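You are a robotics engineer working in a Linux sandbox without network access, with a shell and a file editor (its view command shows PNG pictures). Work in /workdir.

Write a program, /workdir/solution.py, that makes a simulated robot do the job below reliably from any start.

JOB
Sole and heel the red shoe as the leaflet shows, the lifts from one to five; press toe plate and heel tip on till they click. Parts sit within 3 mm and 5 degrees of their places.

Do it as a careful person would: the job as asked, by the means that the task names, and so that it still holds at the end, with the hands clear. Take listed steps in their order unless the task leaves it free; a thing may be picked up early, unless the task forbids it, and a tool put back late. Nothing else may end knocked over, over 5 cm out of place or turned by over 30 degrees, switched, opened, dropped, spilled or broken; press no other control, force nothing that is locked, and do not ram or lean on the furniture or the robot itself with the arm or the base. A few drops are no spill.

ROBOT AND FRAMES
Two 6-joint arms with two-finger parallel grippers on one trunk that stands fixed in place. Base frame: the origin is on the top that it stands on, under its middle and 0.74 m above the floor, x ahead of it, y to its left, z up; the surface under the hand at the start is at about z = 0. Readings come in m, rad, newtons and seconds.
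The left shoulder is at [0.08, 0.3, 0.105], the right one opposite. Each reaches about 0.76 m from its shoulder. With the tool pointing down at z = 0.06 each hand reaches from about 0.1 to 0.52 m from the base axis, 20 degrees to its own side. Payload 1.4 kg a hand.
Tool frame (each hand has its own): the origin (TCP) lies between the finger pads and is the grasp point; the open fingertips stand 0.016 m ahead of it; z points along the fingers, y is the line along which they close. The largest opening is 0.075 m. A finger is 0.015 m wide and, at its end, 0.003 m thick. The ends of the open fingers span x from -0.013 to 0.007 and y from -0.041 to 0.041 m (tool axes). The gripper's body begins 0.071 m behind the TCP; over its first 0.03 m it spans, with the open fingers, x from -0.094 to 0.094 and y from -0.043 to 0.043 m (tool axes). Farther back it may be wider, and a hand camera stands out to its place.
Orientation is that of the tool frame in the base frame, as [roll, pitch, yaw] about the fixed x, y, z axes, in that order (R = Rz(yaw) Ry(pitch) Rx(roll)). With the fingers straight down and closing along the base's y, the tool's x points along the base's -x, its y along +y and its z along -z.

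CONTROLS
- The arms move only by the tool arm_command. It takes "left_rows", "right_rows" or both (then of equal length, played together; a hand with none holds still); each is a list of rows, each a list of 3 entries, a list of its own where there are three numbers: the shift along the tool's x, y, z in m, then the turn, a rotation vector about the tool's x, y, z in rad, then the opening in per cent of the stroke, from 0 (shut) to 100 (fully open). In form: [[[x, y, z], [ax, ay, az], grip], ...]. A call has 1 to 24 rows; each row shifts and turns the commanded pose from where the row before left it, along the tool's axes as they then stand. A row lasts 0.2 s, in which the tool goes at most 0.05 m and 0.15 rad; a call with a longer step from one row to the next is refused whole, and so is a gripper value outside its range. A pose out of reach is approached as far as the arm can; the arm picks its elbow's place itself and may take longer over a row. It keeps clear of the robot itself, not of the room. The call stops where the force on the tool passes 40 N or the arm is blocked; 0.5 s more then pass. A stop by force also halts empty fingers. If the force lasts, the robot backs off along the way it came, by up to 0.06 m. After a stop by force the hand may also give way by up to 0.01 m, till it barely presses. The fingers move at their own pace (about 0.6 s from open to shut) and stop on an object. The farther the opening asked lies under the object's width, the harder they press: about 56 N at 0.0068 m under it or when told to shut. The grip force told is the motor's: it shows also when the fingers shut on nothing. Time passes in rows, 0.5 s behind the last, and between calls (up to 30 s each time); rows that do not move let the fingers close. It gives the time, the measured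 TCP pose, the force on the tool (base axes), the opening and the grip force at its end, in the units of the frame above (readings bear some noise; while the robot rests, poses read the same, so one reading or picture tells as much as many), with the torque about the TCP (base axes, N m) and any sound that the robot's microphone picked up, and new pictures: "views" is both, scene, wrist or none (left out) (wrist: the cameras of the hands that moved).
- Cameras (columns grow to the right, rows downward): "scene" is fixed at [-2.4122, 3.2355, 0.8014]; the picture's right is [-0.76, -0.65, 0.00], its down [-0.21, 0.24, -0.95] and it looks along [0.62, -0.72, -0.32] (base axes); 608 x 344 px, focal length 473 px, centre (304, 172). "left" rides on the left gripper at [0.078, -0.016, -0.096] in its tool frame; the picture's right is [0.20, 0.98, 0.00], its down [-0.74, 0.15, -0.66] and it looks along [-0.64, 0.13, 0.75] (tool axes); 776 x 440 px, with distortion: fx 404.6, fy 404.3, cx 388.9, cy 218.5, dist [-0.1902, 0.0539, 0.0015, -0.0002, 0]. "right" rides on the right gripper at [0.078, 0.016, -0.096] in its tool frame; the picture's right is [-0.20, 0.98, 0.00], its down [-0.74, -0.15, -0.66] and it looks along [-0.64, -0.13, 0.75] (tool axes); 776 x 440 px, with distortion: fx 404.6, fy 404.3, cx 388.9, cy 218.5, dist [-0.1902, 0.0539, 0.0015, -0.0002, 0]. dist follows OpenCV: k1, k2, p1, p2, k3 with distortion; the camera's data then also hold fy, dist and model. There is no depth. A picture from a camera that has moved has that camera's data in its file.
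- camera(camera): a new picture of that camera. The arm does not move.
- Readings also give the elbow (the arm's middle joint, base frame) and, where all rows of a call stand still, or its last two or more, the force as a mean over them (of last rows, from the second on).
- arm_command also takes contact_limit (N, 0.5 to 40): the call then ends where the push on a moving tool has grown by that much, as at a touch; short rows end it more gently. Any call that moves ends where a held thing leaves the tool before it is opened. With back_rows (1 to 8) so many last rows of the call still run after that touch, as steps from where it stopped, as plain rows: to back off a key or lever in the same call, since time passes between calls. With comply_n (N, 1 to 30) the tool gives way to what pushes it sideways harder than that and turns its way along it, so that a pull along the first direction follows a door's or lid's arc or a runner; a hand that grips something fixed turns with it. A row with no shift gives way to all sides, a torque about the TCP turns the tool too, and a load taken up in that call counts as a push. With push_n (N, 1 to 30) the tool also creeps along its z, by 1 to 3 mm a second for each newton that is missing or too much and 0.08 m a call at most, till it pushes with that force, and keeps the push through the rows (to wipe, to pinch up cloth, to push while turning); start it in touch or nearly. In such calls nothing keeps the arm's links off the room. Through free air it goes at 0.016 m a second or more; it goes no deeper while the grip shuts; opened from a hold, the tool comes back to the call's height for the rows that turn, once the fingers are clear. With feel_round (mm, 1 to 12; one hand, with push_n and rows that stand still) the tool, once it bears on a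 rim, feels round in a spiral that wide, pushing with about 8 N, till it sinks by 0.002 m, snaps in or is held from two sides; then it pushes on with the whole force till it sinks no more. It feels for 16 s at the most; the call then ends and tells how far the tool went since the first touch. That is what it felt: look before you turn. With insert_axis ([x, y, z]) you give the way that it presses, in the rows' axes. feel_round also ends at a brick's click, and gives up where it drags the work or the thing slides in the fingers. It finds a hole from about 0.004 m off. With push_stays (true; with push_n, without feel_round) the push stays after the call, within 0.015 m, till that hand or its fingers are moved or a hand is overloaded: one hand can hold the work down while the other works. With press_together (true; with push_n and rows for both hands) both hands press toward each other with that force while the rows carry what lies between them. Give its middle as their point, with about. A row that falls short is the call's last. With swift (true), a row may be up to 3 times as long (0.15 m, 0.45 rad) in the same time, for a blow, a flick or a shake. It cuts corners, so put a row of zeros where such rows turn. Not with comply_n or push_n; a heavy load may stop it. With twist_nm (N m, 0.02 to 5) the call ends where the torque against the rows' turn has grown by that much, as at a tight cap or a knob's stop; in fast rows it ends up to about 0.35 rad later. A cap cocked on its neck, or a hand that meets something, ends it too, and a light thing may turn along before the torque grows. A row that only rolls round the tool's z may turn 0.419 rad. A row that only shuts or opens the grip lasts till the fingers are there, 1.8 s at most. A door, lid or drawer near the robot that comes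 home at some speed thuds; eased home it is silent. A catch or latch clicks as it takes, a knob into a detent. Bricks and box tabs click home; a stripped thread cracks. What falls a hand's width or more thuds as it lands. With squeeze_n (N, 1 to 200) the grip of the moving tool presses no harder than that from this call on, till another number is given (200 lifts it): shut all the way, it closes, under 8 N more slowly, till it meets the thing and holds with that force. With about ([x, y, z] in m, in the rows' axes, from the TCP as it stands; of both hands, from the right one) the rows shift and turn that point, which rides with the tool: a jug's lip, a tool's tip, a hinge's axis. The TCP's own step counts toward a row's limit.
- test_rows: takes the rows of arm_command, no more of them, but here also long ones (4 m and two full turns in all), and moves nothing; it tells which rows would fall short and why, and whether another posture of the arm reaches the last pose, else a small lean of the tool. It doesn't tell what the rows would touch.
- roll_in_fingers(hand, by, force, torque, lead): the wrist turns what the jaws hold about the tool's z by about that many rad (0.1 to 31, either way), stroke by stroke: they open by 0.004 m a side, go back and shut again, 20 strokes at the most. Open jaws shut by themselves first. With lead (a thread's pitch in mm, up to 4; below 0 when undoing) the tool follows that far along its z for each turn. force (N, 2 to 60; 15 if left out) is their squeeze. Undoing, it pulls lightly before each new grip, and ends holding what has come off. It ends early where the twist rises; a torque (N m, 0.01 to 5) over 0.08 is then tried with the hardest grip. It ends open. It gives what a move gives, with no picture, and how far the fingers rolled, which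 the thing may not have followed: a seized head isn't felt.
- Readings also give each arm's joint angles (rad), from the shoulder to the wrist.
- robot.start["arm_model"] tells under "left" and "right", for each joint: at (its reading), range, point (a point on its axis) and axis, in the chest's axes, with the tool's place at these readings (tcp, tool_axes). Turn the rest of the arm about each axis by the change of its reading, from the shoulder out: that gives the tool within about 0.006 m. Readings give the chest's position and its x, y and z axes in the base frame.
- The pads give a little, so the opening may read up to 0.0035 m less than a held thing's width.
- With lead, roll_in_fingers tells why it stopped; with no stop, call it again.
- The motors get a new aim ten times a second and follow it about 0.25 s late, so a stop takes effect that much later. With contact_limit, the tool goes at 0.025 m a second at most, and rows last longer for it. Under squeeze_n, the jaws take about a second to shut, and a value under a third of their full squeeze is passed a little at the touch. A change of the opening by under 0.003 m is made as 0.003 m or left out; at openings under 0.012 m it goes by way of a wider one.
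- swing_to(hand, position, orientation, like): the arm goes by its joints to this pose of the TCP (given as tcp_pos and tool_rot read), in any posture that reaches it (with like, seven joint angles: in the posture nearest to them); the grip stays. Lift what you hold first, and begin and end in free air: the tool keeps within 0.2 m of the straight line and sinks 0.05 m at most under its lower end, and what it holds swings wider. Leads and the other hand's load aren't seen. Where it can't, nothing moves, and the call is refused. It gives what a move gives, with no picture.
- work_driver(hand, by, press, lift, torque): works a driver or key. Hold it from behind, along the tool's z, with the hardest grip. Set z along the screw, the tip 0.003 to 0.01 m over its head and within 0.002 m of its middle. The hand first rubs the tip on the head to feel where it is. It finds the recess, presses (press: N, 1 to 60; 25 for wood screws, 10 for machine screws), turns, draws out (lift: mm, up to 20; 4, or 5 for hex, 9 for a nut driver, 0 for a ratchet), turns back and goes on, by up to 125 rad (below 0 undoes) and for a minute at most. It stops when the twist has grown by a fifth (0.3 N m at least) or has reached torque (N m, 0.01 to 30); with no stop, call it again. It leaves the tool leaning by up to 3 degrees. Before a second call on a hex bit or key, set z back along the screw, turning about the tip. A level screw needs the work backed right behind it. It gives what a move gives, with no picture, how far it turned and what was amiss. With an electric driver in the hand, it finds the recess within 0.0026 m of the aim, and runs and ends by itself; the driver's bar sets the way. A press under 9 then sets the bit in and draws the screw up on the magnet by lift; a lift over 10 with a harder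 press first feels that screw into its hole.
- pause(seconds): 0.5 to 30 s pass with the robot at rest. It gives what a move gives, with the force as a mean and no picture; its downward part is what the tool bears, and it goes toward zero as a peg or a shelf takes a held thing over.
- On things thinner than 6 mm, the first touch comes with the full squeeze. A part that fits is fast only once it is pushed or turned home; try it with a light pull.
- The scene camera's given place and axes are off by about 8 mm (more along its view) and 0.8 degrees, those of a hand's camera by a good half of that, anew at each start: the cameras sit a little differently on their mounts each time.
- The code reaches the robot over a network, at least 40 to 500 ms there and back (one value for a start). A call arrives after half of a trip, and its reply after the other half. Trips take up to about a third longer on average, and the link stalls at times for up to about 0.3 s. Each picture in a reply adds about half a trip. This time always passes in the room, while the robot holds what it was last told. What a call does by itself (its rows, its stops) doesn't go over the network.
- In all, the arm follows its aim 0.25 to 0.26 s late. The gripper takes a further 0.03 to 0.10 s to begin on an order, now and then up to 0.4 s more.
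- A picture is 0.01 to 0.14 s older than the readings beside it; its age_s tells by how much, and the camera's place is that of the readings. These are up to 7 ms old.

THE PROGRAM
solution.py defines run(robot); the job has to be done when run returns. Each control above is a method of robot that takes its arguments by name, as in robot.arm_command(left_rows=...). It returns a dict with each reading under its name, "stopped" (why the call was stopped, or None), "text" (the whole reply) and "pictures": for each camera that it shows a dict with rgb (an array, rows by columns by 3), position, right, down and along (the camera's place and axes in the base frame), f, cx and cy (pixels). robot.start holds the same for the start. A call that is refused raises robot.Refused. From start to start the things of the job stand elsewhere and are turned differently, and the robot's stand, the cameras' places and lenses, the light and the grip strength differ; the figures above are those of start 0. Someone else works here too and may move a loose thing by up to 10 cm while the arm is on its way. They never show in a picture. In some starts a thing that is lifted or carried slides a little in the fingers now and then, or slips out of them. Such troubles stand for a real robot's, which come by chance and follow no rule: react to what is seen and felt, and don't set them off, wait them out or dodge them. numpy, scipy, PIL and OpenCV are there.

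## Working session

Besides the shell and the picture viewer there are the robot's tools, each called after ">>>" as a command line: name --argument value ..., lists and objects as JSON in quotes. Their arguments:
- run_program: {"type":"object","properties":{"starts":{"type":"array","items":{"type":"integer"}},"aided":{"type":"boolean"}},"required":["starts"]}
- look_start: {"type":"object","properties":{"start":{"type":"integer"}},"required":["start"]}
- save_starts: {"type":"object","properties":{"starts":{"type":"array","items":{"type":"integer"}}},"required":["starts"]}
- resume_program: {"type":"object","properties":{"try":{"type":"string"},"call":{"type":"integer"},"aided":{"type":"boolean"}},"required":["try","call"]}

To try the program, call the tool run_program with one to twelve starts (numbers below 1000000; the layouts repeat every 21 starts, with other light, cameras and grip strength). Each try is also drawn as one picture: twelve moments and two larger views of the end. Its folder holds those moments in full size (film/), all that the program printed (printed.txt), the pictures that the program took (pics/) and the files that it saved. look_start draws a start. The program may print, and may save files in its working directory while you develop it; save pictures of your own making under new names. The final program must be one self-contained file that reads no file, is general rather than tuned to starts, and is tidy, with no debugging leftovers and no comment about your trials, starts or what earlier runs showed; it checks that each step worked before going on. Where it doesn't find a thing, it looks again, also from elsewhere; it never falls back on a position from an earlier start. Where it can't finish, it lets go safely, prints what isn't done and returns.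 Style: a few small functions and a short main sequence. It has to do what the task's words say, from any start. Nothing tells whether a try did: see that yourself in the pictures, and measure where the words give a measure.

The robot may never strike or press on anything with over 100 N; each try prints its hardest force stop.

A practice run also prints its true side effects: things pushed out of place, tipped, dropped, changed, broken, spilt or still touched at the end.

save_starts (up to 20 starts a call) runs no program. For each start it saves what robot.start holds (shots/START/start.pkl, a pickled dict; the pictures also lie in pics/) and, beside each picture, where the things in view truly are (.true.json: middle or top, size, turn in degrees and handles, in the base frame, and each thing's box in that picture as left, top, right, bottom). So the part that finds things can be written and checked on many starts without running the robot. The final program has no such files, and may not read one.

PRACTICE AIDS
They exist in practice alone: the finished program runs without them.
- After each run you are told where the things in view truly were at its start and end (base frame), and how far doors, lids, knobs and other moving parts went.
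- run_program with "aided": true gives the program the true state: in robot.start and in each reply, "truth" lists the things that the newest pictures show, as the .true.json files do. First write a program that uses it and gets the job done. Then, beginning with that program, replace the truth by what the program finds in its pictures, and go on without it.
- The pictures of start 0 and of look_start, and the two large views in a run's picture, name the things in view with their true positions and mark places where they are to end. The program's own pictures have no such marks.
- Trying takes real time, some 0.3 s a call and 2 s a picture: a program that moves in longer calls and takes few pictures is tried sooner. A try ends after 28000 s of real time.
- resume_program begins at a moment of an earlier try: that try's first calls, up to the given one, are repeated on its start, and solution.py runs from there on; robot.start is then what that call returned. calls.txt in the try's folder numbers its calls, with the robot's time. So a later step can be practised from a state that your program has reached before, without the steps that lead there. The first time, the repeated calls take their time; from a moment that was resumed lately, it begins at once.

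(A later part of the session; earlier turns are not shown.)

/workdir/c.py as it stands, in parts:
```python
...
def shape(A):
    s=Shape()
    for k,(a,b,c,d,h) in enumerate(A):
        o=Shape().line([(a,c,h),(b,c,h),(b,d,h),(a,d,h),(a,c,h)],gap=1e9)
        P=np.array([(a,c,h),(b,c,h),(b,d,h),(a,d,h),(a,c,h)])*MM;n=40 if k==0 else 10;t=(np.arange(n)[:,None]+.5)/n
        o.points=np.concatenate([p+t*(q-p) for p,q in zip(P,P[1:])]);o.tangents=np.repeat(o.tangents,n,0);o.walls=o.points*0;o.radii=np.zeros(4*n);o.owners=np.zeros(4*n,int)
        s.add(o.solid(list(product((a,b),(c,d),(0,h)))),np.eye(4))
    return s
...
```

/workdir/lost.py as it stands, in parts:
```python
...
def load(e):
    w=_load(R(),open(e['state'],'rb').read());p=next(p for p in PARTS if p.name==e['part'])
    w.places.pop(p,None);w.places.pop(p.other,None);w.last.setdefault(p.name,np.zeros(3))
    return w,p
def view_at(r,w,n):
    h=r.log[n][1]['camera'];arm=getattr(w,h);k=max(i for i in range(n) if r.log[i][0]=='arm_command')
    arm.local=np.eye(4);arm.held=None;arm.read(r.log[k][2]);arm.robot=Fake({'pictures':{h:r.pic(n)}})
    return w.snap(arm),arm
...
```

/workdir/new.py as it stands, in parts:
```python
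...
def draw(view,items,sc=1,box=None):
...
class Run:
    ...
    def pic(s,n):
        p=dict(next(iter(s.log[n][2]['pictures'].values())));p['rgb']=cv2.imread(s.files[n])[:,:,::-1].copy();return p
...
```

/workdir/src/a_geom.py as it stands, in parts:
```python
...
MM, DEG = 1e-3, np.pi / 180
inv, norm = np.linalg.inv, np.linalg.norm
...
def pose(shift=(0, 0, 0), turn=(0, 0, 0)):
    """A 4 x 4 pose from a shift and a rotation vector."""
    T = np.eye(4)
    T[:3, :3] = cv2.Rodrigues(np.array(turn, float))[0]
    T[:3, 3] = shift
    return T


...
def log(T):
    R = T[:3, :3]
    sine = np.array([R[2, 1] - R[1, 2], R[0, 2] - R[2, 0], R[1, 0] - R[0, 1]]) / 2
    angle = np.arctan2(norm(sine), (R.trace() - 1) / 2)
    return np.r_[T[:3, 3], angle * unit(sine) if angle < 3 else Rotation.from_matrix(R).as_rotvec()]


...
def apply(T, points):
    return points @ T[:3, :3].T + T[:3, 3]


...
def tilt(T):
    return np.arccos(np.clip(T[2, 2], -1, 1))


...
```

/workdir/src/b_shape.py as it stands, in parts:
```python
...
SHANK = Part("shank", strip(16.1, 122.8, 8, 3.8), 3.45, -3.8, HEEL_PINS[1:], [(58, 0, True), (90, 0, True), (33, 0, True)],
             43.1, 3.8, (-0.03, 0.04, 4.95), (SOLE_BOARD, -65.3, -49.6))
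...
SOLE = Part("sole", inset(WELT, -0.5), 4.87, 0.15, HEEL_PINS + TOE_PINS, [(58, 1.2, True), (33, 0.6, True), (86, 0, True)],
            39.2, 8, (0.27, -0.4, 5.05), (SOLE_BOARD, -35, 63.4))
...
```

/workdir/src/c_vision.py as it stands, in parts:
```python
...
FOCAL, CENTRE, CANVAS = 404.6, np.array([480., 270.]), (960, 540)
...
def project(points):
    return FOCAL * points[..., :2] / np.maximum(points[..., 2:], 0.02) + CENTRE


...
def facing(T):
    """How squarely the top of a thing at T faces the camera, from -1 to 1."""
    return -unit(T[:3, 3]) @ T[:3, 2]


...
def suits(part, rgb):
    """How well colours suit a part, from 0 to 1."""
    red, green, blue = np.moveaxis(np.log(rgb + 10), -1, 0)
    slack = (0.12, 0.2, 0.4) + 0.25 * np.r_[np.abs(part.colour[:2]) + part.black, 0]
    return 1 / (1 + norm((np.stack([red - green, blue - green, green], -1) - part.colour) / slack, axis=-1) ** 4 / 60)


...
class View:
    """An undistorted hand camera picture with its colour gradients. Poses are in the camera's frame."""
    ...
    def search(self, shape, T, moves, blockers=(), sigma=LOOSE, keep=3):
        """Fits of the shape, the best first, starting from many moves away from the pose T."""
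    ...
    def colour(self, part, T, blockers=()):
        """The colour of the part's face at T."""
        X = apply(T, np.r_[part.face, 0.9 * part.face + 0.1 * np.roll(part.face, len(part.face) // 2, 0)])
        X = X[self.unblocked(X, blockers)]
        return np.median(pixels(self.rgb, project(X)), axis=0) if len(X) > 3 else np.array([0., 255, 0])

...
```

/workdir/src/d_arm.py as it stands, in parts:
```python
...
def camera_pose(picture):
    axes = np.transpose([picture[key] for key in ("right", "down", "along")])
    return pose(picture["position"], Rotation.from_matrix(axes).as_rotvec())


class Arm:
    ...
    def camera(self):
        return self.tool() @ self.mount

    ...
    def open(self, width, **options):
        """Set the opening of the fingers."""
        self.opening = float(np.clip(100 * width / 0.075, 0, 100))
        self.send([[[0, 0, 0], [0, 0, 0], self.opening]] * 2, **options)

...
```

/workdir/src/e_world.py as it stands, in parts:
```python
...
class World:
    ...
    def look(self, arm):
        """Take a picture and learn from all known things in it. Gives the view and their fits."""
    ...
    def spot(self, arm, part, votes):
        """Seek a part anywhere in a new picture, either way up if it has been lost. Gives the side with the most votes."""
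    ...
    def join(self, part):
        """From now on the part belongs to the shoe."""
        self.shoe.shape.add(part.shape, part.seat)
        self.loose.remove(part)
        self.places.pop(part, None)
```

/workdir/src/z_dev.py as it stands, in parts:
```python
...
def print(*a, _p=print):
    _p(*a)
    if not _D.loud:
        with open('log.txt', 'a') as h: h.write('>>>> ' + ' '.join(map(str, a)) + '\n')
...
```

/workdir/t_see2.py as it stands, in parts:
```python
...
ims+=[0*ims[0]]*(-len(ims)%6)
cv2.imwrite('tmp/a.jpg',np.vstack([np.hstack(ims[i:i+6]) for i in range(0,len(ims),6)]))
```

```bash
cd /workdir; d=runs/030_start59; awk '/^\[182 /{f=1} f{print; n++} n>70{exit}' $d/log.txt | cut -c1-260; cat t_way.py
```

```text
[182 188s]     check 0.80/0.6 True [-0.5  1.1  2.1  6.7 -0.8  2.5]
[182 188s]   inspected shank False [-0.5  1.1  2.1  6.7 -0.8  2.5] [-0.3 -0.4  2.4] yaw 5 tilt 14
[182 188s]    advance -> False
[182 188s] advance shank
[182 188s] confirm shank
[184 193s]   look l shoe:0.53/1.4 heelt:0.67/0.8 sole:0.72/1.1 loc [ 0.4 -0.1  0.2] F [-1.1  1.3 -1. ] 
[186 196s]   look l shoe:0.58/1.1 lift2:0.88/1.3 lift5:0.80/1.2 loc [0.1 0.1 0.2] F [ 1.  -1.6  1.1] 
[188 199s]   look l corkf:0.55/1.4 sole:0.69/1.0 toepl:0.68/1.3 loc [ 0.1 -0.2  0.1] F [-2.4  1.5 -2.9] 
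[190 205s]   look l shoe:0.71/1.1 lift2:0.85/0.4 loc [-0.4 -0.1  0. ] F [-3.1  1.8 -3. ] 
[190 205s]    confirm -> None
[190 205s] seek shank
[192 208s]   look l shoe:0.52/1.3 lift2:0.89/0.8 lift5:0.78/1.3 sole:0.70/1.2 loc [ 0.3 -0.6  0.3] F [-2.4  1.1 -2.9] 
[194 214s]   look l lift3:0.80/1.3 lift5:0.77/0.3 corkf:0.87/0.5 toepl:0.86/0.8 loc [-0.1 -0.7  0.3] F [ 0.1 -3.   1.5] 
[196 227s]   look l shoe:0.58/1.0 lift2:0.87/1.3 sole:0.69/0.8 loc [0.2 0.  0.3] F [ 0.5 -0.7  2.7] 
[198 238s]   look l shoe:0.67/0.7 lift2:0.97/0.4 lift5:0.77/1.3 corkf:0.84/0.5 sole:0.74/1.1 toepl:0.77/0.5 loc [ 0.1 -0.7  0.4] F [ 1.7 -2.9  0.7] 
[201 253s]   look r lift1:0.93/0.4 lift3:0.88/1.3 lift5:0.91/1.3 heelt:0.95/0.5 loc [ 0.1  0.1 -0.1] F [-3.  -4.1 -2.3] 
[204 271s]   look l corkf:0.61/1.2 sole:0.72/0.7 toepl:0.71/1.3 loc [ 0.2  0.3 -0. ] F [ 0.8 -1.3  1.5] 
[206 285s]   look l shoe:0.53/0.3 corkf:0.50/1.2 sole:0.74/0.9 toepl:0.86/0.6 loc [0.5 0.1 0.2] F [-2.4  0.5 -0.1] 
[208 295s]   look l sole:0.68/0.6 toepl:0.67/1.2 loc [0.1 0.  0.1] F [ 2.1 -0.5  2.2] 
[210 310s]   look l sole:0.89/0.6 loc [ 0.1 -0.2  0.2] F [-5.4 -0.9 -2. ] 
[213 326s]   look r lift1:0.87/1.3 lift2:0.86/1.2 lift3:0.81/0.5 lift4:0.91/1.2 lift5:0.82/0.6 heelt:0.96/1.0 loc [ 0.  -0.1 -0. ] F [-0.4  1.4  0.8] 
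[216 342s]   look l sole:0.70/1.2 loc [0.3 0.1 0.1] F [-1.4  0.3  2.3] 
[218 353s]   look l sole:0.74/1.0 toepl:0.66/1.2 loc [ 0.  -0.1 -0. ] F [-0.2 -0.6  0.6] 
[218 353s] confirm shank~
[220 368s]   look l sole:0.76/0.6 loc [-0.  -0.2  0.2] F [-2.8  1.1 -0.8] 
[222 370s]   look l shank~:0.54/1.4 loc [ 0.  -0.   0.1] F [ 5.8 -0.8  1. ] 
[224 376s]   look l sole:0.68/1.0 loc [0.3 0.1 0.1] F [-4.6  0.9 -1.9] 
[227 384s]   look l lift3:0.75/0.3 loc [ 0.  -0.1 -0. ] F [-6.9  1.7 -3.2] 
[227 384s]    confirm -> None
[230 392s]   look r shoe:0.92/0.2 lift1:0.84/0.7 lift3:0.92/1.2 lift5:0.91/1.0 heelt:0.97/1.0 loc [ 0.2  0.3 -0.1] F [-2.3  0.2  0.2] 
[232 405s]   look r lift2:0.92/1.5 lift3:0.88/0.8 lift4:0.74/0.5 lift5:0.86/1.4 loc [-0.2  0.   0. ] F [-0.1  2.   2. ] 
[232 405s] confirm shank~
[233 420s]    !! None ["right hand out of reach, approached as far as the arm can: row 13 (row 13: the arm would meet the robot's body; short by 0.013 m and 0.052 rad)"]
[234 425s]    !! None ["right hand out of reach, approached as far as the arm can: row 14 (row 14: the arm would meet the robot's body; short by 0.005 m and 0.017 rad)"]
[235 432s]    !! None ["right hand out of reach, approached as far as the arm can: row 19 (row 19: the arm would meet the robot's body; short by 0.021 m and 0.052 rad)"]
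[236 435s]    !! None ["right hand out of reach, approached as far as the arm can: row 1 (row 1: the arm would meet the robot's body; short by 0.022 m and 0.035 rad)"]
[237 440s]    !! None ["right hand out of reach, approached as far as the arm can: row 1 (row 1: the arm would meet the robot's body; short by 0.02 m and 0.035 rad)"]
[238 444s]    !! None ["right hand out of reach, approached as far as the arm can: row 1 (row 1: the arm would meet the robot's body; short by 0.021 m and 0.035 rad)"]
[238 444s]    confirm -> None
[239 446s]    !! None ["right hand out of reach, approached as far as the arm can: row 1 (row 1: the arm would meet the robot's body; short by 0.021 m and 0.035 rad)"]
[240 449s]    !! None ["right hand out of reach, approached as far as the arm can: row 1 (row 1: the arm would meet the robot's body; short by 0.021 m and 0.035 rad)"]
>>>> The right arm did not get through.
[240 449s] recover
[242 451s]    !! None ["right hand out of reach, approached as far as the arm can: row 1 (row 1: the arm would meet the robot's body; short by 0.006 m and 0.017 rad)"]
[243 452s] advance shank
[243 452s] seek shank
[244 456s]    !! None ["right hand out of reach, approached as far as the arm can: row 1 (row 1: the arm would meet the robot's body; short by 0.021 m and 0.035 rad)"]
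[245 460s]    !! None ["right hand out of reach, approached as far as the arm can: row 1 (row 1: the arm would meet the robot's body; short by 0.021 m and 0.035 rad)"]
[246 464s]    !! None ["right hand out of reach, approached as far as the arm can: row 1 (row 1: the arm would meet the robot's body; short by 0.022 m and 0.035 rad)"]
[247 468s]    !! None ["right hand out of reach, approached as far as the arm can: row 1 (row 1: the arm would meet the robot's body; short by 0.021 m and 0.035 rad)"]
[248 473s]    !! None ["right hand out of reach, approached as far as the arm can: row 1 (row 1: the arm would meet the robot's body; short by 0.021 m and 0.035 rad)"]
[249 477s]    !! None ["right hand out of reach, approached as far as the arm can: row 1 (row 1: the arm would meet the robot's body; short by 0.022 m and 0.035 rad)"]
[250 480s]    !! None ["right hand out of reach, approached as far as the arm can: row 1 (row 1: the arm would meet the robot's body; short by 0.02 m and 0.035 rad)"]
[251 482s]    !! None ["right hand out of reach, approached as far as the arm can: row 1 (row 1: the arm would meet the robot's body; short by 0.021 m and 0.035 rad)"]
[252 485s]    !! None ["right hand out of reach, approached as far as the arm can: row 1 (row 1: the arm would meet the robot's body; short by 0.021 m and 0.035 rad)"]
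[253 487s]    !! None ["right hand out of reach, approached as far as the arm can: row 1 (row 1: the arm would meet the robot's body; short by 0.02 m and 0.035 rad)"]
[254 490s]    !! None ["right hand out of reach, approached as far as the arm can: row 1 (row 1: the arm would meet the robot's body; short by 0.022 m and 0.035 rad)"]
[255 492s]    !! None ["right hand out of reach, approached as far as the arm can: row 1 (row 1: the arm would meet the robot's body; short by 0.021 m and 0.035 rad)"]
>>>> The right arm did not get through.
[255 492s] recover
[257 494s]    !! None ["right hand out of reach, approached as far as the arm can: row 2 (row 2: the arm would meet the robot's body; short by 0.007 m and 0.017 rad)"]
[258 495s] advance shank
[258 495s] seek shank
[259 500s]    !! None ["right hand out of reach, approached as far as the arm can: row 1 (row 1: the arm would meet the robot's body; short by 0.022 m and 0.052 rad)"]
[260 504s]    !! None ["right hand out of reach, approached as far as the arm can: row 1 (row 1: the arm would meet the robot's body; short by 0.023 m and 0.052 rad)"]
[261 508s]    !! None ["right hand out of reach, approached as far as the arm can: row 1 (row 1: the arm would meet the robot's body; short by 0.022 m and 0.052 rad)"]
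[262 512s]    !! None ["right hand out of reach, approached as far as the arm can: row 1 (row 1: the arm would meet the robot's body; short by 0.022 m and 0.052 rad)"]
[263 516s]    !! None ["right hand out of reach, approached as far as the arm can: row 1 (row 1: the arm would meet the robot's body; short by 0.023 m and 0.052 rad)"]
[264 520s]    !! None ["right hand out of reach, approached as far as the arm can: row 1 (row 1: the arm would meet the robot's body; short by 0.023 m and 0.052 rad)"]
[265 524s]    !! None ["right hand out of reach, approached as far as the arm can: row 1 (row 1: the arm would meet the robot's body; short by 0.021 m and 0.052 rad)"]
[266 526s]    !! None ["right hand out of reach, approached as far as the arm can: row 1 (row 1: the arm would meet the robot's body; short by 0.023 m and 0.052 rad)"]
from new import *
import sys
r=Run(sys.argv[1])
for n in range(int(sys.argv[2]),int(sys.argv[3])+1):
    name,kw,rep=r.log[n]
    h='left' if 'left' in str(kw.keys())+str(kw.get('camera')) else 'right'
    if name=='arm_command':
        rows=kw[h+'_rows'];s=np.sum([x[0] for x in rows],0)
        print(n,h,len(rows),(s/MM).round(1),rows[0][2].__round__(0),'pos',np.array(rep[h+'_tcp_pos']),'F',rep[h+'_ft_force'],'q',rep[h+'_joint angles'],'w',rep[h+'_grip_width'],str(rep['stopped'])[:200])
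    else: print(n,name)
```

```bash
cd /workdir; OMP_NUM_THREADS=1 python t_way.py 030_start59 230 243 | cut -c1-250; python - <<'E'
import pickle
L=pickle.load(open('/workdir/runs/030_start59/log.pkl','rb'))
m=L[0][2]['arm_model']['right'];print(m['range'],m['at']);print(L[233][2]['text'][:1500])
E
```

```text
230 camera
231 right 14 [201.2 198.8 -51.5] 100 pos [ 0.047 -0.126  0.146] F [-0.1, 2.0, 2.0] q [1.607, -0.576, 0.0, 2.155, 1.164, 1.573, 0.161] w 0.0749 None
232 camera
233 right 22 [-198.7  138.8   60.5] 100 pos [ 0.039 -0.056  0.2  ] F [0.4, 0.8, 0.2] q [1.663, -0.162, 0.0, 1.662, 1.353, 1.525, -0.225] w 0.0749 None
234 right 23 [-66.3 124.4  81.6] 100 pos [ 0.041 -0.054  0.2  ] F [1.0, -1.0, -0.4] q [1.66, -0.159, 0.0, 1.662, 1.347, 1.532, -0.22] w 0.0749 None
235 right 24 [ 24.9 270.6  69.6] 100 pos [-0.048  0.053  0.209] F [1.3, -5.3, -3.1] q [1.817, 0.36, 0.0, 1.045, 1.466, 1.545, 0.339] w 0.0749 None
236 right 24 [  -6.9 -170.6  -54.5] 100 pos [-0.048  0.053  0.209] F [0.7, -3.5, -2.6] q [1.817, 0.361, 0.0, 1.045, 1.466, 1.545, 0.339] w 0.0749 None
237 right 24 [ 68.5 -56.3 -29.9] 100 pos [-0.048  0.053  0.209] F [0.3, -2.5, -2.1] q [1.817, 0.361, 0.0, 1.044, 1.466, 1.545, 0.339] w 0.0749 None
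238 right 24 [  38.7 -204.6  -63.1] 100 pos [-0.048  0.053  0.209] F [1.0, -2.2, -1.4] q [1.817, 0.361, 0.0, 1.044, 1.466, 1.545, 0.339] w 0.0749 None
239 right 24 [ -18.  -480.   -66.6] 100 pos [-0.048  0.053  0.209] F [0.6, -1.7, -1.0] q [1.817, 0.361, 0.0, 1.044, 1.468, 1.545, 0.339] w 0.0749 None
240 right 24 [ -20.5 -463.1  -65.2] 100 pos [-0.048  0.053  0.209] F [0.2, -1.2, -0.9] q [1.817, 0.361, 0.0, 1.044, 1.468, 1.545, 0.339] w 0.0749 None
241 left 2 [0. 0. 0.] 100.0 pos [0.237 0.397 0.218] F [0.2, -1.3, -0.8] q [-0.497, -0.312, 0.0, 1.698, 1.436, 1.576, -0.003] w 0.0746 None
242 right 10 [-83.   28.5 -35.2] 100 pos [-0.049  0.054  0.21 ] F [1.0, -1.2, -0.6] q [1.82, 0.361, 0.0, 1.042, 1.464, 1.545, 0.339] w 0.0749 None
243 right 2 [0. 0. 0.] 100.0 pos [-0.049  0.054  0.21 ] F [-0.5, 1.2, 0.2] q [1.82, 0.361, 0.0, 1.04, 1.464, 1.545, 0.339] w 0.0749 None
[[-2.58309, 3.01942], [-1.53589, 2.05949], [0.0, 0.0], [0.03491, 3.05433], [-1.53589, 1.53589], [0.03491, 3.10669], [-2.05949, 2.05949]] [0.00332, 0.43354, 0.0, 1.2706, 1.43047, 1.56696, 0.0096]
time: 419.6
left_tcp_pos: [0.2374, 0.3973, 0.2185]
left_tool_rot: [3.135, 0.319, -2.65]
left_ft_force: [-0.2, -0.8, 0.2]
left_wrist_torque: [0.02, 0.02, -0.01]
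left_grip_width: 0.0746
left_finger_force: 0.1
left_joint angles: [-0.497, -0.312, 0.0, 1.698, 1.436, 1.576, -0.003]
left_elbow: [0.0062, 0.271, 0.356]
right_tcp_pos: [0.0393, -0.0558, 0.2004]
right_tool_rot: [-3.119, 0.293, -1.242]
right_ft_force: [0.4, 0.8, 0.2]
right_wrist_torque: [-0.06, -0.02, 0.01]
right_grip_width: 0.0749
right_finger_force: 0.0
right_joint angles: [1.663, -0.162, 0.0, 1.662, 1.353, 1.525, -0.225]
right_elbow: [0.0621, -0.3231, 0.366]
right hand out of reach, approached as far as the arm can: row 13 (row 13: the arm would meet the robot's body; short by 0.013 m and 0.052 rad)
right joints allow a turn about the tool's z of: [2.443, -1.047]
chest position: [-0.0, -0.0001, 0.105]
chest axes: [[1.0, 0.0, 0.0], [0.0, 1.0, 0.0], [0.0, 0.0, 1.0]]
```

```bash
cd /workdir; cat new.py | head -60; cat > t_lost.py <<'E'
# python t_lost.py [events] : how often the detector finds the lost part
from lost import *
import time
E=pickle.load(open('tmp/lost.pkl','rb'));runs={}
ids=[int(a) for a in sys.argv[1:] if a.isdigit()] or range(len(E))
if 'even' in sys.argv: ids=ids[0::2]
if 'odd' in sys.argv: ids=ids[1::2]
for i in ids:
    e=E[i]
    if e['run'] not in runs: runs={e['run']:Run(e['run'])}
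    r=runs[e['run']];c=np.array(e['truth']['centre']);out=[];t0=time.time()
    for n in e['good'][:3]:
        w,p=load(e);v,arm=view_at(r,w,n)
        try: side=w.spot(arm,p,Counter())
        except Exception as x: raise
        if side is None: out.append('  -  ');continue
        P=apply(w.places[side].pose,side.shape.points);d=norm((P.min(0)+P.max(0))/2-c)
        out.append(f"{'ok ' if d<.012 else 'BAD'}{'~' if side.side<0 else ' '}{d/MM:.0f}/{tilt(w.places[side].pose)/DEG:.0f}")
    print(i,e['run'][:11],e['part'][:8].ljust(8),c,'tilt',e['truth'].get('tilt'),out,f'{(time.time()-t0)/max(1,len(out)):.1f}s',flush=True)
E
export OMP_NUM_THREADS=1; (python t_lost.py even > tmp/l0.txt 2>&1 &) ; python t_lost.py odd > tmp/l1.txt 2>&1; sleep 20; sort -n tmp/l0.txt tmp/l1.txt | cut -c1-150
```

```text
import glob,pickle,time,json,sys
for f in sorted(glob.glob('/workdir/src/[a-y]_*.py')): exec(compile(open(f).read(),f,'exec'))
from mont import mont
np.set_printoptions(precision=3,suppress=True,linewidth=200)
def draw(view,items,sc=1,box=None):
    im=view.rgb.astype(np.uint8)[:,:,::-1].copy()
    if box is None: box=(0,0,*CANVAS)
    x0,y0,x1,y1=box;im=cv2.resize(im[y0:y1,x0:x1],None,fx=sc,fy=sc,interpolation=cv2.INTER_CUBIC)
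    for it in items:
        p,n=view.edges(*it)
        if not len(p): continue
        uv=project(apply(it[1],p));d,f=view.measure(uv,n,2)
        for u,dd,ff in zip(uv,d,f):
            cv2.circle(im,tuple(np.rint(((u-[x0,y0]+.5)*sc-.5)*16).astype(int)),int(10*max(1,sc/2)),(0,255,0) if ff*np.exp(-(dd/1.2)**2)>.3 else (255,0,255),-1,cv2.LINE_AA,4)
    return im
class Fake:
    def __init__(s,start): s.start=start;s.next=start
    def camera(s,camera): return s.next
def tpart(x):
    n=x['name']
    if n=='heel lift': return LIFTS[int(np.argmin(np.abs(np.array([.05,.048,.046,.043,.041])-x['size'][1])))]
    return {'cork filler':CORK,'leather sole':SOLE,'rubber heel tip':HEEL_TIP,'shank':SHANK,'toe plate':TOE_PLATE}.get(n)
def tpose(x):
    p=tpart(x);m=(p.shape.points.min(0)+p.shape.points.max(0))/2
    return level([*x['centre'][:2],x['foot_top_z'][0]+p.foot],x['yaw']*DEG)@pose([-m[0],-m[1],0])
def md(v): return np.r_[v[:3]/MM,v[3:]/DEG].round(2)
class Run:
    def __init__(s,name):
        s.dir=glob.glob(f'/workdir/runs/{name}*')[0];s.log=pickle.load(open(s.dir+'/log.pkl','rb'))
        fs=sorted(glob.glob(s.dir+'/pics/*.png'),key=lambda f:int(f.split('/')[-1].split('_')[0]))
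        cams=[i for i,l in enumerate(s.log) if l[0]=='camera'];s.files=dict(zip(cams,fs[len(fs)-len(cams):]))
    def pic(s,n):
        p=dict(next(iter(s.log[n][2]['pictures'].values())));p['rgb']=cv2.imread(s.files[n])[:,:,::-1].copy();return p
    def crop(s,n,box,sc=4):
        im=cv2.imread(s.files[n])[::-1,::-1];x0,y0,x1,y1=box
        im=cv2.resize(im[y0:y1,x0:x1],None,fx=sc,fy=sc,interpolation=cv2.INTER_CUBIC);cv2.putText(im,str(n),(4,20),0,.7,(0,255,255),2);return im
0 029_start32 cork fil [0.26 0.36 0.02] tilt 162 ['  -  ', '  -  ', '  -  '] 2.5s
1 029_start32 cork fil [0.25 0.09 0.  ] tilt 0 ['ok  7/0', 'ok  7/0', 'ok  6/0'] 2.2s
2 029_start32 toe plat [0.23 0.1  0.  ] tilt 175 ['  -  ', 'ok  9/0', 'ok  8/0'] 1.9s
3 029_start32 lift 3   [0.16 0.16 0.  ] tilt 0 ['ok  3/0', 'ok  4/0', 'ok  4/0'] 1.9s
4 029_start32 lift 3   [0.15 0.22 0.  ] tilt 180 ['  -  ', 'ok ~3/0', 'ok ~3/0'] 1.8s
5 029_start32 shank    [0.33 0.36 0.01] tilt 23 ['ok  5/11', 'ok  3/23', 'ok  3/22'] 4.4s
6 029_start32 shank    [0.19 0.12 0.01] tilt 25 ['ok  5/24', 'ok  5/25', 'ok  5/24'] 3.6s
7 029_start32 heel tip [0.2  0.02 0.  ] tilt 0 ['BAD 23/7', 'ok  11/0', 'ok  11/0'] 2.1s
8 029_start32 lift 2   [ 0.18 -0.02  0.01] tilt 169 ['ok ~12/10', 'ok ~9/10', 'ok ~9/10'] 2.5s
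9 029_start36 toe plat [0.23 0.13 0.  ] tilt 0 ['  -  ', 'ok  6/0', 'ok  7/0'] 2.3s
10 029_start36 toe plat [0.23 0.17 0.  ] tilt 0 ['ok  7/0', 'ok  6/0', 'ok  6/0'] 2.2s
11 029_start36 toe plat [0.29 0.19 0.01] tilt 150 ['  -  ', '  -  ', 'ok  8/0'] 2.2s
12 029_start36 lift 1   [0.19 0.08 0.  ] tilt 0 ['ok  9/0', 'ok  9/0', 'ok  9/0'] 2.2s
13 029_start36 lift 1   [0.17 0.16 0.  ] tilt 0 ['ok  3/0', 'ok  3/0', 'ok  3/0'] 2.3s
14 029_start36 lift 3   [ 0.41 -0.07  0.01] tilt 0 ['ok  8/0', 'ok  7/0', 'ok  7/0'] 1.9s
15 029_start36 lift 2   [0.14 0.05 0.  ] tilt 0 ['BAD 13/0', 'ok  11/0', 'ok  11/0'] 2.3s
16 029_start36 lift 2   [0.25 0.18 0.01] tilt 174 ['ok ~5/7', 'ok ~4/6', 'ok ~4/6'] 2.6s
17 029_start36 lift 4   [ 0.2  -0.06  0.  ] tilt 0 ['ok  10/0', 'ok  9/0', 'ok  9/0'] 2.6s
18 029_start36 shank    [0.27 0.43 0.02] tilt 90 ['  -  ', 'BAD~192/19', '  -  '] 6.0s
19 029_start36 sole     [0.35 0.36 0.04] tilt 0 ['ok  3/0', 'ok  4/0', 'ok  4/0'] 9.1s
20 029_start36 sole     [0.34 0.09 0.16] tilt 9 ['  -  ', '  -  '] 4.1s
21 029_start37 lift 2   [0.12 0.03 0.  ] tilt 180 ['ok ~8/0', 'ok ~6/0', 'ok ~6/0'] 1.9s
22 029_start37 lift 2   [0.23 0.17 0.  ] tilt 180 ['ok ~8/0', 'ok ~8/0', 'ok ~8/0'] 2.0s
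23 029_start37 lift 5   [0.22 0.16 0.  ] tilt 0 ['ok  4/0', 'ok  4/0', 'ok  4/0'] 1.9s
24 029_start37 lift 5   [0.23 0.15 0.  ] tilt 0 ['  -  ', 'ok  4/0', 'ok  4/0'] 1.8s
25 029_start37 heel tip [0.3  0.22 0.01] tilt 157 ['BAD~31/0', 'BAD~25/0', 'ok ~4/23'] 2.0s
26 029_start37 cork fil [0.28 0.07 0.  ] tilt 0 ['ok  3/0', 'ok  3/0', 'ok  4/0'] 2.2s
27 029_start37 lift 3   [0.24 0.06 0.01] tilt 6 ['ok  7/6', 'ok  7/6'] 1.9s
28 029_start38 cork fil [0.23 0.13 0.  ] tilt 0 ['ok  8/0', 'ok  7/0', 'ok  7/0'] 2.1s
29 029_start38 cork fil [0.13 0.01 0.  ] tilt 180 ['  -  ', 'BAD~13/0', 'BAD~14/0'] 1.9s
30 029_start38 lift 5   [0.17 0.1  0.01] tilt 6 ['ok  8/0', 'ok  8/6', 'ok  8/5'] 1.8s
31 029_start38 lift 5   [0.23 0.17 0.  ] tilt 180 ['ok ~4/0', 'ok ~4/0', 'ok ~4/0'] 1.8s
32 029_start38 toe plat [0.27 0.27 0.01] tilt 0 ['ok  4/0', 'ok  3/0', 'ok  3/0'] 2.0s
33 029_start38 toe plat [0.22 0.1  0.  ] tilt 180 ['  -  ', '  -  ', '  -  '] 2.1s
34 029_start38 shank    [0.28 0.45 0.04] tilt 0 ['ok  8/0', 'ok  6/0', 'ok  6/0'] 6.0s
35 029_start38 shank    [0.34 0.3  0.06] tilt 25 ['  -  ', '  -  ', '  -  '] 3.8s
36 029_start38 lift 2   [ 0.17 -0.1   0.02] tilt 90 ['  -  ', '  -  ', '  -  '] 2.1s
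37 029_start38 heel tip [ 0.19 -0.01  0.01] tilt 0 ['BAD 62/0', 'BAD 45/0', 'BAD 38/0'] 2.2s
38 029_start38 heel tip [0.06 0.14 0.  ] tilt 0 ['  -  ', 'BAD 13/0', 'BAD 13/0'] 2.3s
39 029_start38 heel tip [0.06 0.14 0.  ] tilt 0 ['BAD 14/0', 'BAD 14/0', 'BAD 14/0'] 2.3s
40 029_start38 heel tip [0.26 0.15 0.  ] tilt 180 ['BAD~12/0', 'ok ~11/0', 'ok ~11/0'] 2.2s
41 030_start57 toe plat [0.32 0.23 0.01] tilt 146 ['  -  ', '  -  ', '  -  '] 2.7s
42 030_start58 toe plat [0.2 0.1 0. ] tilt 0 ['ok  6/0', 'ok  7/0', 'ok  6/0'] 2.3s
43 030_start58 toe plat [0.12 0.09 0.  ] tilt 0 ['ok  3/0', 'ok  4/0', 'ok  3/0'] 2.2s
44 030_start58 heel tip [0.2 0.1 0. ] tilt 0 ['ok  9/0', 'ok  6/0', 'ok  6/0'] 2.6s
45 030_start59 shank    [0.34 0.14 0.14] tilt 14 ['  -  ', '  -  ', '  -  '] 5.3s
```

```bash
cd /workdir; cat > t_see3.py <<'E'
from lost import *
E=pickle.load(open('tmp/lost.pkl','rb'));ims=[];runs={}
for i in map(int,sys.argv[1:]):
    e=E[i];r=runs.setdefault(e['run'],None) or Run(e['run']);runs[e['run']]=r
    c=np.array(e['truth']['centre'])
    ns=[n for n in range(e['calls'][0],min(e['calls'][-1]+14,len(r.log))) if r.log[n][0]=='camera']
    def dist(n):
        X=apply(inv(camera_pose(next(iter(r.log[n][2]['pictures'].values())))),c);u=project(X)
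        return norm(X) if X[2]>.05 and 150<u[0]<810 and 60<u[1]<300 else 9
    ns.sort(key=dist)
    for n in ns[:3]:
        p=r.pic(n);X=apply(inv(camera_pose(p)),c);u,v=project(X).astype(int).clip(0,(959,539));h=int(.055*FOCAL/norm(X))
        im=cv2.copyMakeBorder(View(p).rgb.astype(np.uint8)[:,:,::-1],h,h,h,h,0)[v:v+2*h,u:u+2*h][::-1,::-1]
        im=cv2.resize(im,(300,300),interpolation=cv2.INTER_CUBIC);cv2.putText(im,f"{i} {e['part']} {n} t{e['truth'].get('tilt')}",(4,16),0,.55,(0,255,255),2);ims.append(im)
ims+=[0*ims[0]]*(-len(ims)%6)
cv2.imwrite('tmp/a.jpg',np.vstack([np.hstack(ims[i:i+6]) for i in range(0,len(ims),6)]))
E
OMP_NUM_THREADS=1 python t_see3.py 2 33 11 41 9 10 42 43
```

```text
(no output)
```

View /workdir/tmp/a.jpg

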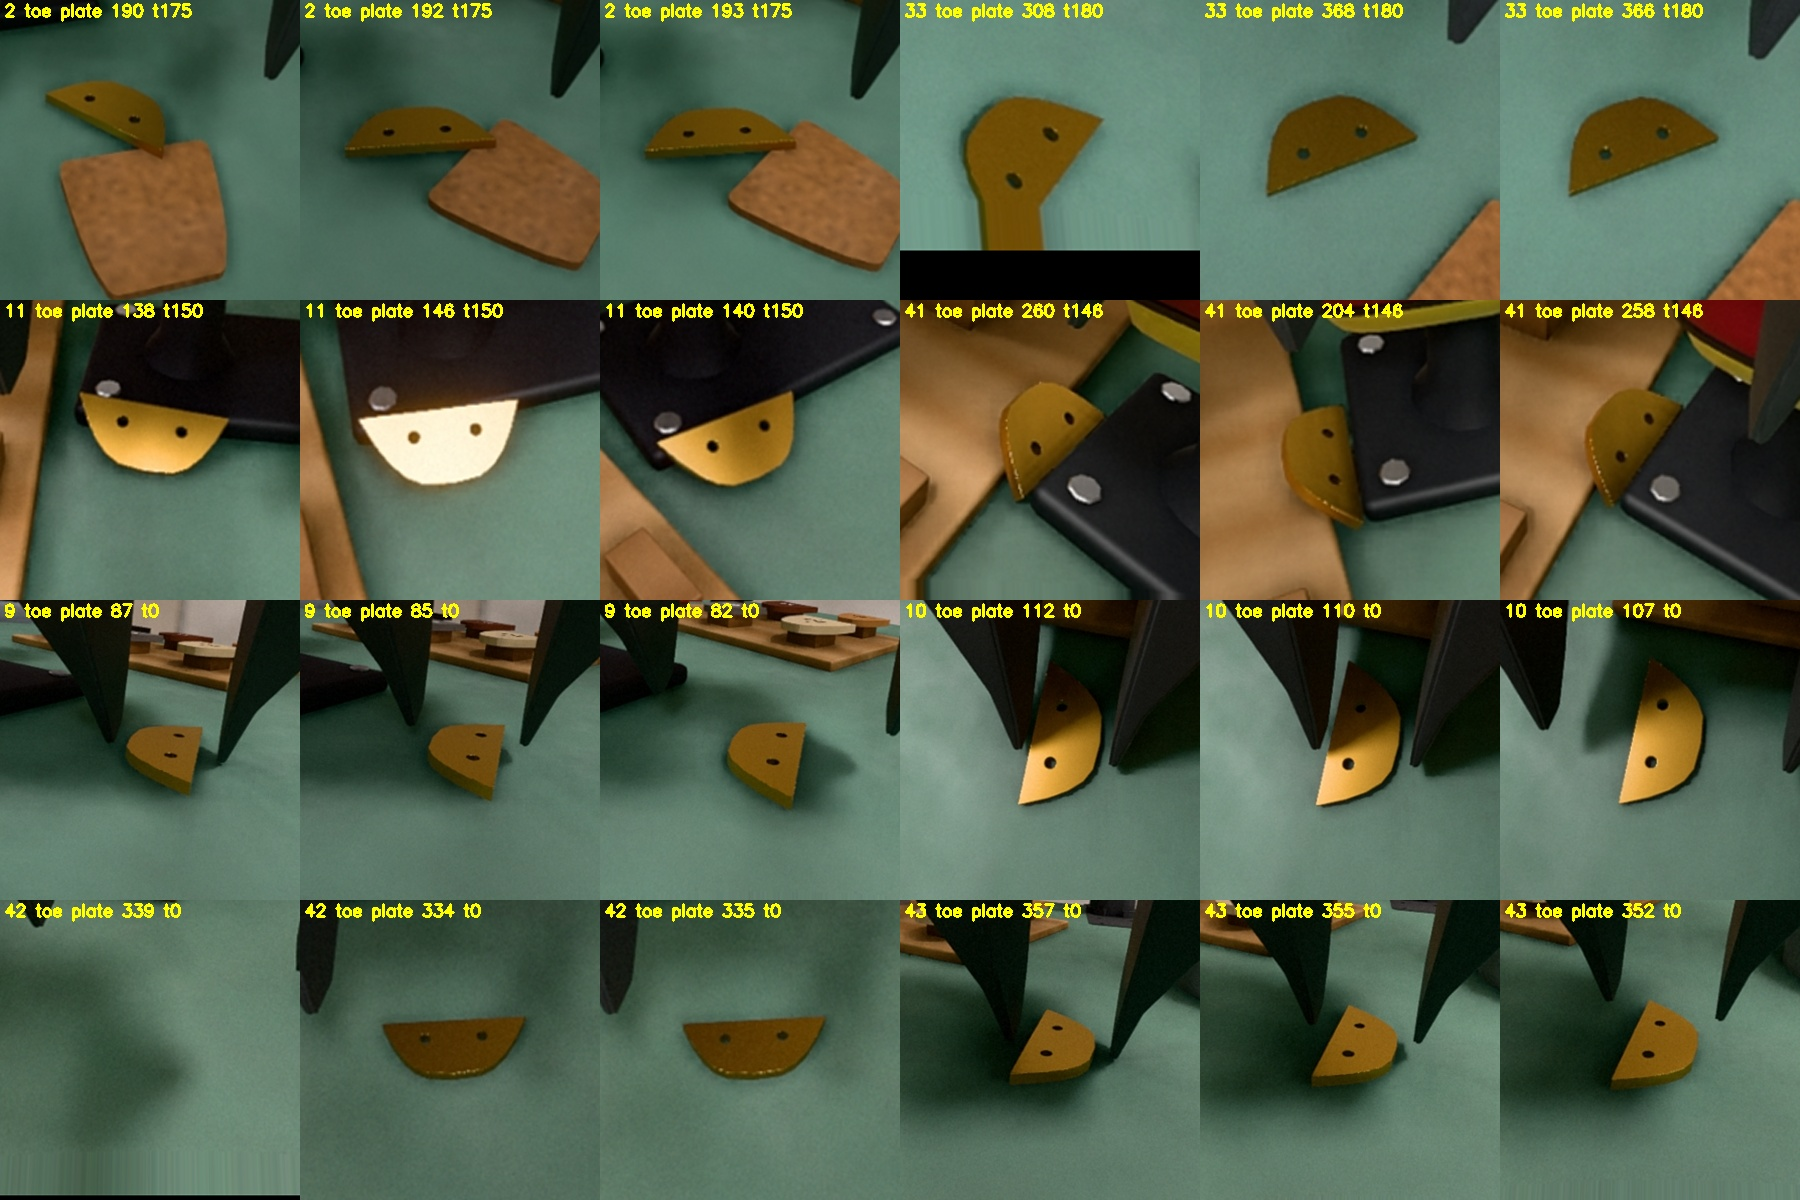

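```bash
cd /workdir; cat > t_hard.py <<'E'
from lost import *
E=pickle.load(open('tmp/lost.pkl','rb'));runs={};ims=[]
for i in map(int,sys.argv[1:]):
    e=E[i]
    if e['run'] not in runs: runs={e['run']:Run(e['run'])}
    r=runs[e['run']];c=np.array(e['truth']['centre']);t=e['truth'].get('tilt') or 0
    for n in e['good'][:3]:
        w,p=load(e);v,arm=view_at(r,w,n);v=w.look(arm)[0];eye=arm.camera();res=[]
        for side in (p,p.other):
            rng=np.random.default_rng(0);N=150000;tt=min(t,180-t)*DEG+rng.normal(size=N)*3*DEG;a,y=rng.uniform(0,2*np.pi,(2,N))
            R=Rotation.from_rotvec(np.c_[np.cos(a)*tt,np.sin(a)*tt,0*a])*Rotation.from_euler('z',y[:,None])
            m=(side.shape.points.min(0)+side.shape.points.max(0))/2
            moves=np.c_[c+rng.normal(size=(N,3))*(.006,.006,.002)-R.apply(m),R.as_rotvec()]
            B=[(w.shoe.shape,inv(eye)@w.shoe.pose)]*int(c[2]<.1)
            f=v.search(side.shape,inv(eye),moves,B,keep=4)[0];col=v.colour(side,f.pose,B)
            res.append((f,side,col))
        print(i,n,p.name,'t',t,' | '.join(f"{'~' if s.side<0 else '+'} {f.support:.2f}/{f.share:.2f} fac {facing(f.pose):.2f} tilt {tilt(eye@f.pose)/DEG:.0f} {col.round()} {suits(s,col):.2f}" for f,s,col in res),flush=True)
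        f,s,_=res[t>90];u,vv=project(f.pose[:3,3]).astype(int);h=75 if p not in(SOLE,SHANK) else 150;u,vv=np.clip(u,h,960-h),np.clip(vv,h,540-h)
        im=draw(v,[(s.shape,f.pose,B)],150//h,(u-h,vv-h,u+h,vv+h))[::-1,::-1].copy();cv2.putText(im,f"{i} {n}",(4,16),0,.55,(0,255,255),2);ims.append(im)
ims+=[0*ims[0]]*(-len(ims)%6)
cv2.imwrite('tmp/a.jpg',np.vstack([np.hstack(ims[i:i+6]) for i in range(0,len(ims),6)]))
E
OMP_NUM_THREADS=1 python t_hard.py 0 2 9 11 33 41 35 37 45 25
```

```text
0 58 cork filler t 162 + 0.74/1.17 fac 0.94 tilt 26 [117.  74.  30.] 1.00 | ~ 0.81/1.17 fac 0.90 tilt 19 [113.  71.  28.] 0.99
0 60 cork filler t 162 + 0.57/1.00 fac 0.96 tilt 14 [115.  72.  29.] 1.00 | ~ 0.83/1.00 fac 0.96 tilt 15 [113.  71.  28.] 0.99
0 62 cork filler t 162 + 0.72/1.00 fac 0.95 tilt 31 [117.  76.  31.] 1.00 | ~ 0.88/1.00 fac 0.95 tilt 18 [115.  72.  28.] 0.99
2 185 toe plate t 175 + 0.81/0.79 fac 0.50 tilt 7 [135. 104.  26.] 1.00 | ~ 0.84/0.76 fac 0.55 tilt 7 [136. 104.  26.] 1.00
2 187 toe plate t 175 + 0.84/1.16 fac 0.74 tilt 5 [118.  82.   6.] 0.99 | ~ 0.90/1.17 fac 0.76 tilt 5 [119.  82.   7.] 1.00
2 190 toe plate t 175 + 0.82/1.29 fac 0.64 tilt 3 [88. 64.  5.] 1.00 | ~ 0.89/1.29 fac 0.63 tilt 4 [96. 70.  7.] 1.00
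9 71 toe plate t 0 + 0.60/1.38 fac 0.81 tilt 3 [93. 58.  3.] 0.96 | ~ 0.60/1.39 fac 0.82 tilt 5 [93. 58.  3.] 0.95
9 73 toe plate t 0 + 0.67/1.29 fac 0.90 tilt 3 [91. 56.  3.] 0.95 | ~ 0.60/1.29 fac 0.91 tilt 5 [92. 57.  2.] 0.95
9 75 toe plate t 0 + 0.77/1.29 fac 0.78 tilt 1 [86. 54.  1.] 0.94 | ~ 0.67/1.29 fac 0.79 tilt 0 [87. 54.  1.] 0.92
11 132 toe plate t 150 + 0.44/1.43 fac 0.02 tilt 52 [68. 70. 56.] 0.52 | ~ 0.47/1.16 fac 0.01 tilt 52 [134. 121.  89.] 0.66
11 134 toe plate t 150 + 0.87/1.00 fac 0.97 tilt 29 [243. 219. 194.] 0.33 | ~ 0.95/1.00 fac 0.99 tilt 30 [244. 219. 193.] 0.33
11 136 toe plate t 150 + 0.82/1.16 fac 0.91 tilt 23 [237. 179.  93.] 0.70 | ~ 0.94/1.00 fac 0.94 tilt 36 [217. 160.  60.] 0.87
33 302 toe plate t 180 + 0.69/1.00 fac 0.92 tilt 2 [82. 57.  3.] 0.98 | ~ 0.81/1.00 fac 0.93 tilt 3 [82. 56.  2.] 0.97
33 304 toe plate t 180 + 0.76/1.17 fac 0.86 tilt 2 [111.  78.   6.] 1.00 | ~ 0.90/1.16 fac 0.85 tilt 1 [112.  79.   6.] 1.00
33 306 toe plate t 180 + 0.73/1.14 fac 0.77 tilt 1 [96. 66.  4.] 0.99 | ~ 0.75/1.13 fac 0.77 tilt 1 [95. 65.  4.] 0.99
41 196 toe plate t 146 + 0.68/1.17 fac 0.77 tilt 24 [100.  70.   6.] 1.00 | ~ 0.81/1.27 fac 0.73 tilt 35 [97. 69.  6.] 1.00
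41 198 toe plate t 146 + 0.58/1.23 fac 0.01 tilt 63 [79. 46.  2.] 0.87 | ~ 0.72/1.16 fac 0.00 tilt 60 [84. 46.  1.] 0.80
41 200 toe plate t 146 + 0.48/1.18 fac 0.63 tilt 25 [109.  73.   5.] 0.99 | ~ 0.73/1.13 fac 0.56 tilt 32 [65. 45.  2.] 0.94
35 479 shank t 25 + 0.86/1.17 fac 0.76 tilt 24 [68. 69. 72.] 0.93 | ~ 0.68/1.04 fac 0.40 tilt 29 [70. 67. 53.] 0.80
35 481 shank t 25 + 0.88/1.41 fac 0.83 tilt 26 [76. 79. 84.] 0.97 | ~ 0.54/1.01 fac 0.92 tilt 26 [73. 75. 77.] 0.96
35 483 shank t 25 + 0.85/1.31 fac 0.73 tilt 26 [66. 69. 74.] 0.93 | ~ 0.57/1.12 fac 0.87 tilt 11 [67. 71. 75.] 0.94
37 857 heel tip t 0 + 0.42/1.00 fac 0.70 tilt 4 [134.  86.  40.] 0.14 | ~ 0.42/1.00 fac 0.70 tilt 4 [134.  86.  40.] 0.14
37 860 heel tip t 0 + 0.44/0.96 fac 0.92 tilt 4 [129.  80.  39.] 0.15 | ~ 0.44/0.96 fac 0.92 tilt 4 [129.  80.  39.] 0.15
37 862 heel tip t 0 + 0.39/1.00 fac 0.84 tilt 5 [139.  88.  43.] 0.13 | ~ 0.39/1.00 fac 0.84 tilt 5 [139.  88.  43.] 0.13
45 192 shank t 14 + 0.77/1.41 fac 0.81 tilt 14 [115. 117. 122.] 1.00 | ~ 0.49/1.44 fac 0.25 tilt 24 [99. 84. 75.] 0.83
45 194 shank t 14 + 0.66/1.13 fac -0.03 tilt 1 [156. 138. 105.] 0.85 | ~ 0.58/0.94 fac -0.13 tilt 3 [98. 87. 79.] 0.91
45 196 shank t 14 + 0.63/1.26 fac 0.53 tilt 16 [45. 46. 44.] 0.67 | ~ 0.62/1.13 fac 0.29 tilt 11 [49. 50. 49.] 0.73
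25 403 heel tip t 157 + 0.80/1.00 fac 0.66 tilt 23 [11.  9. 11.] 1.00 | ~ 0.80/1.00 fac 0.66 tilt 23 [11.  9. 11.] 1.00
25 405 heel tip t 157 + 0.87/1.00 fac 0.74 tilt 22 [ 9.  8. 10.] 1.00 | ~ 0.87/1.00 fac 0.74 tilt 22 [ 9.  8. 10.] 1.00
25 406 heel tip t 157 + 0.87/1.00 fac 0.73 tilt 22 [10.  8. 11.] 1.00 | ~ 0.87/1.00 fac 0.73 tilt 22 [10.  8. 11.] 1.00
```

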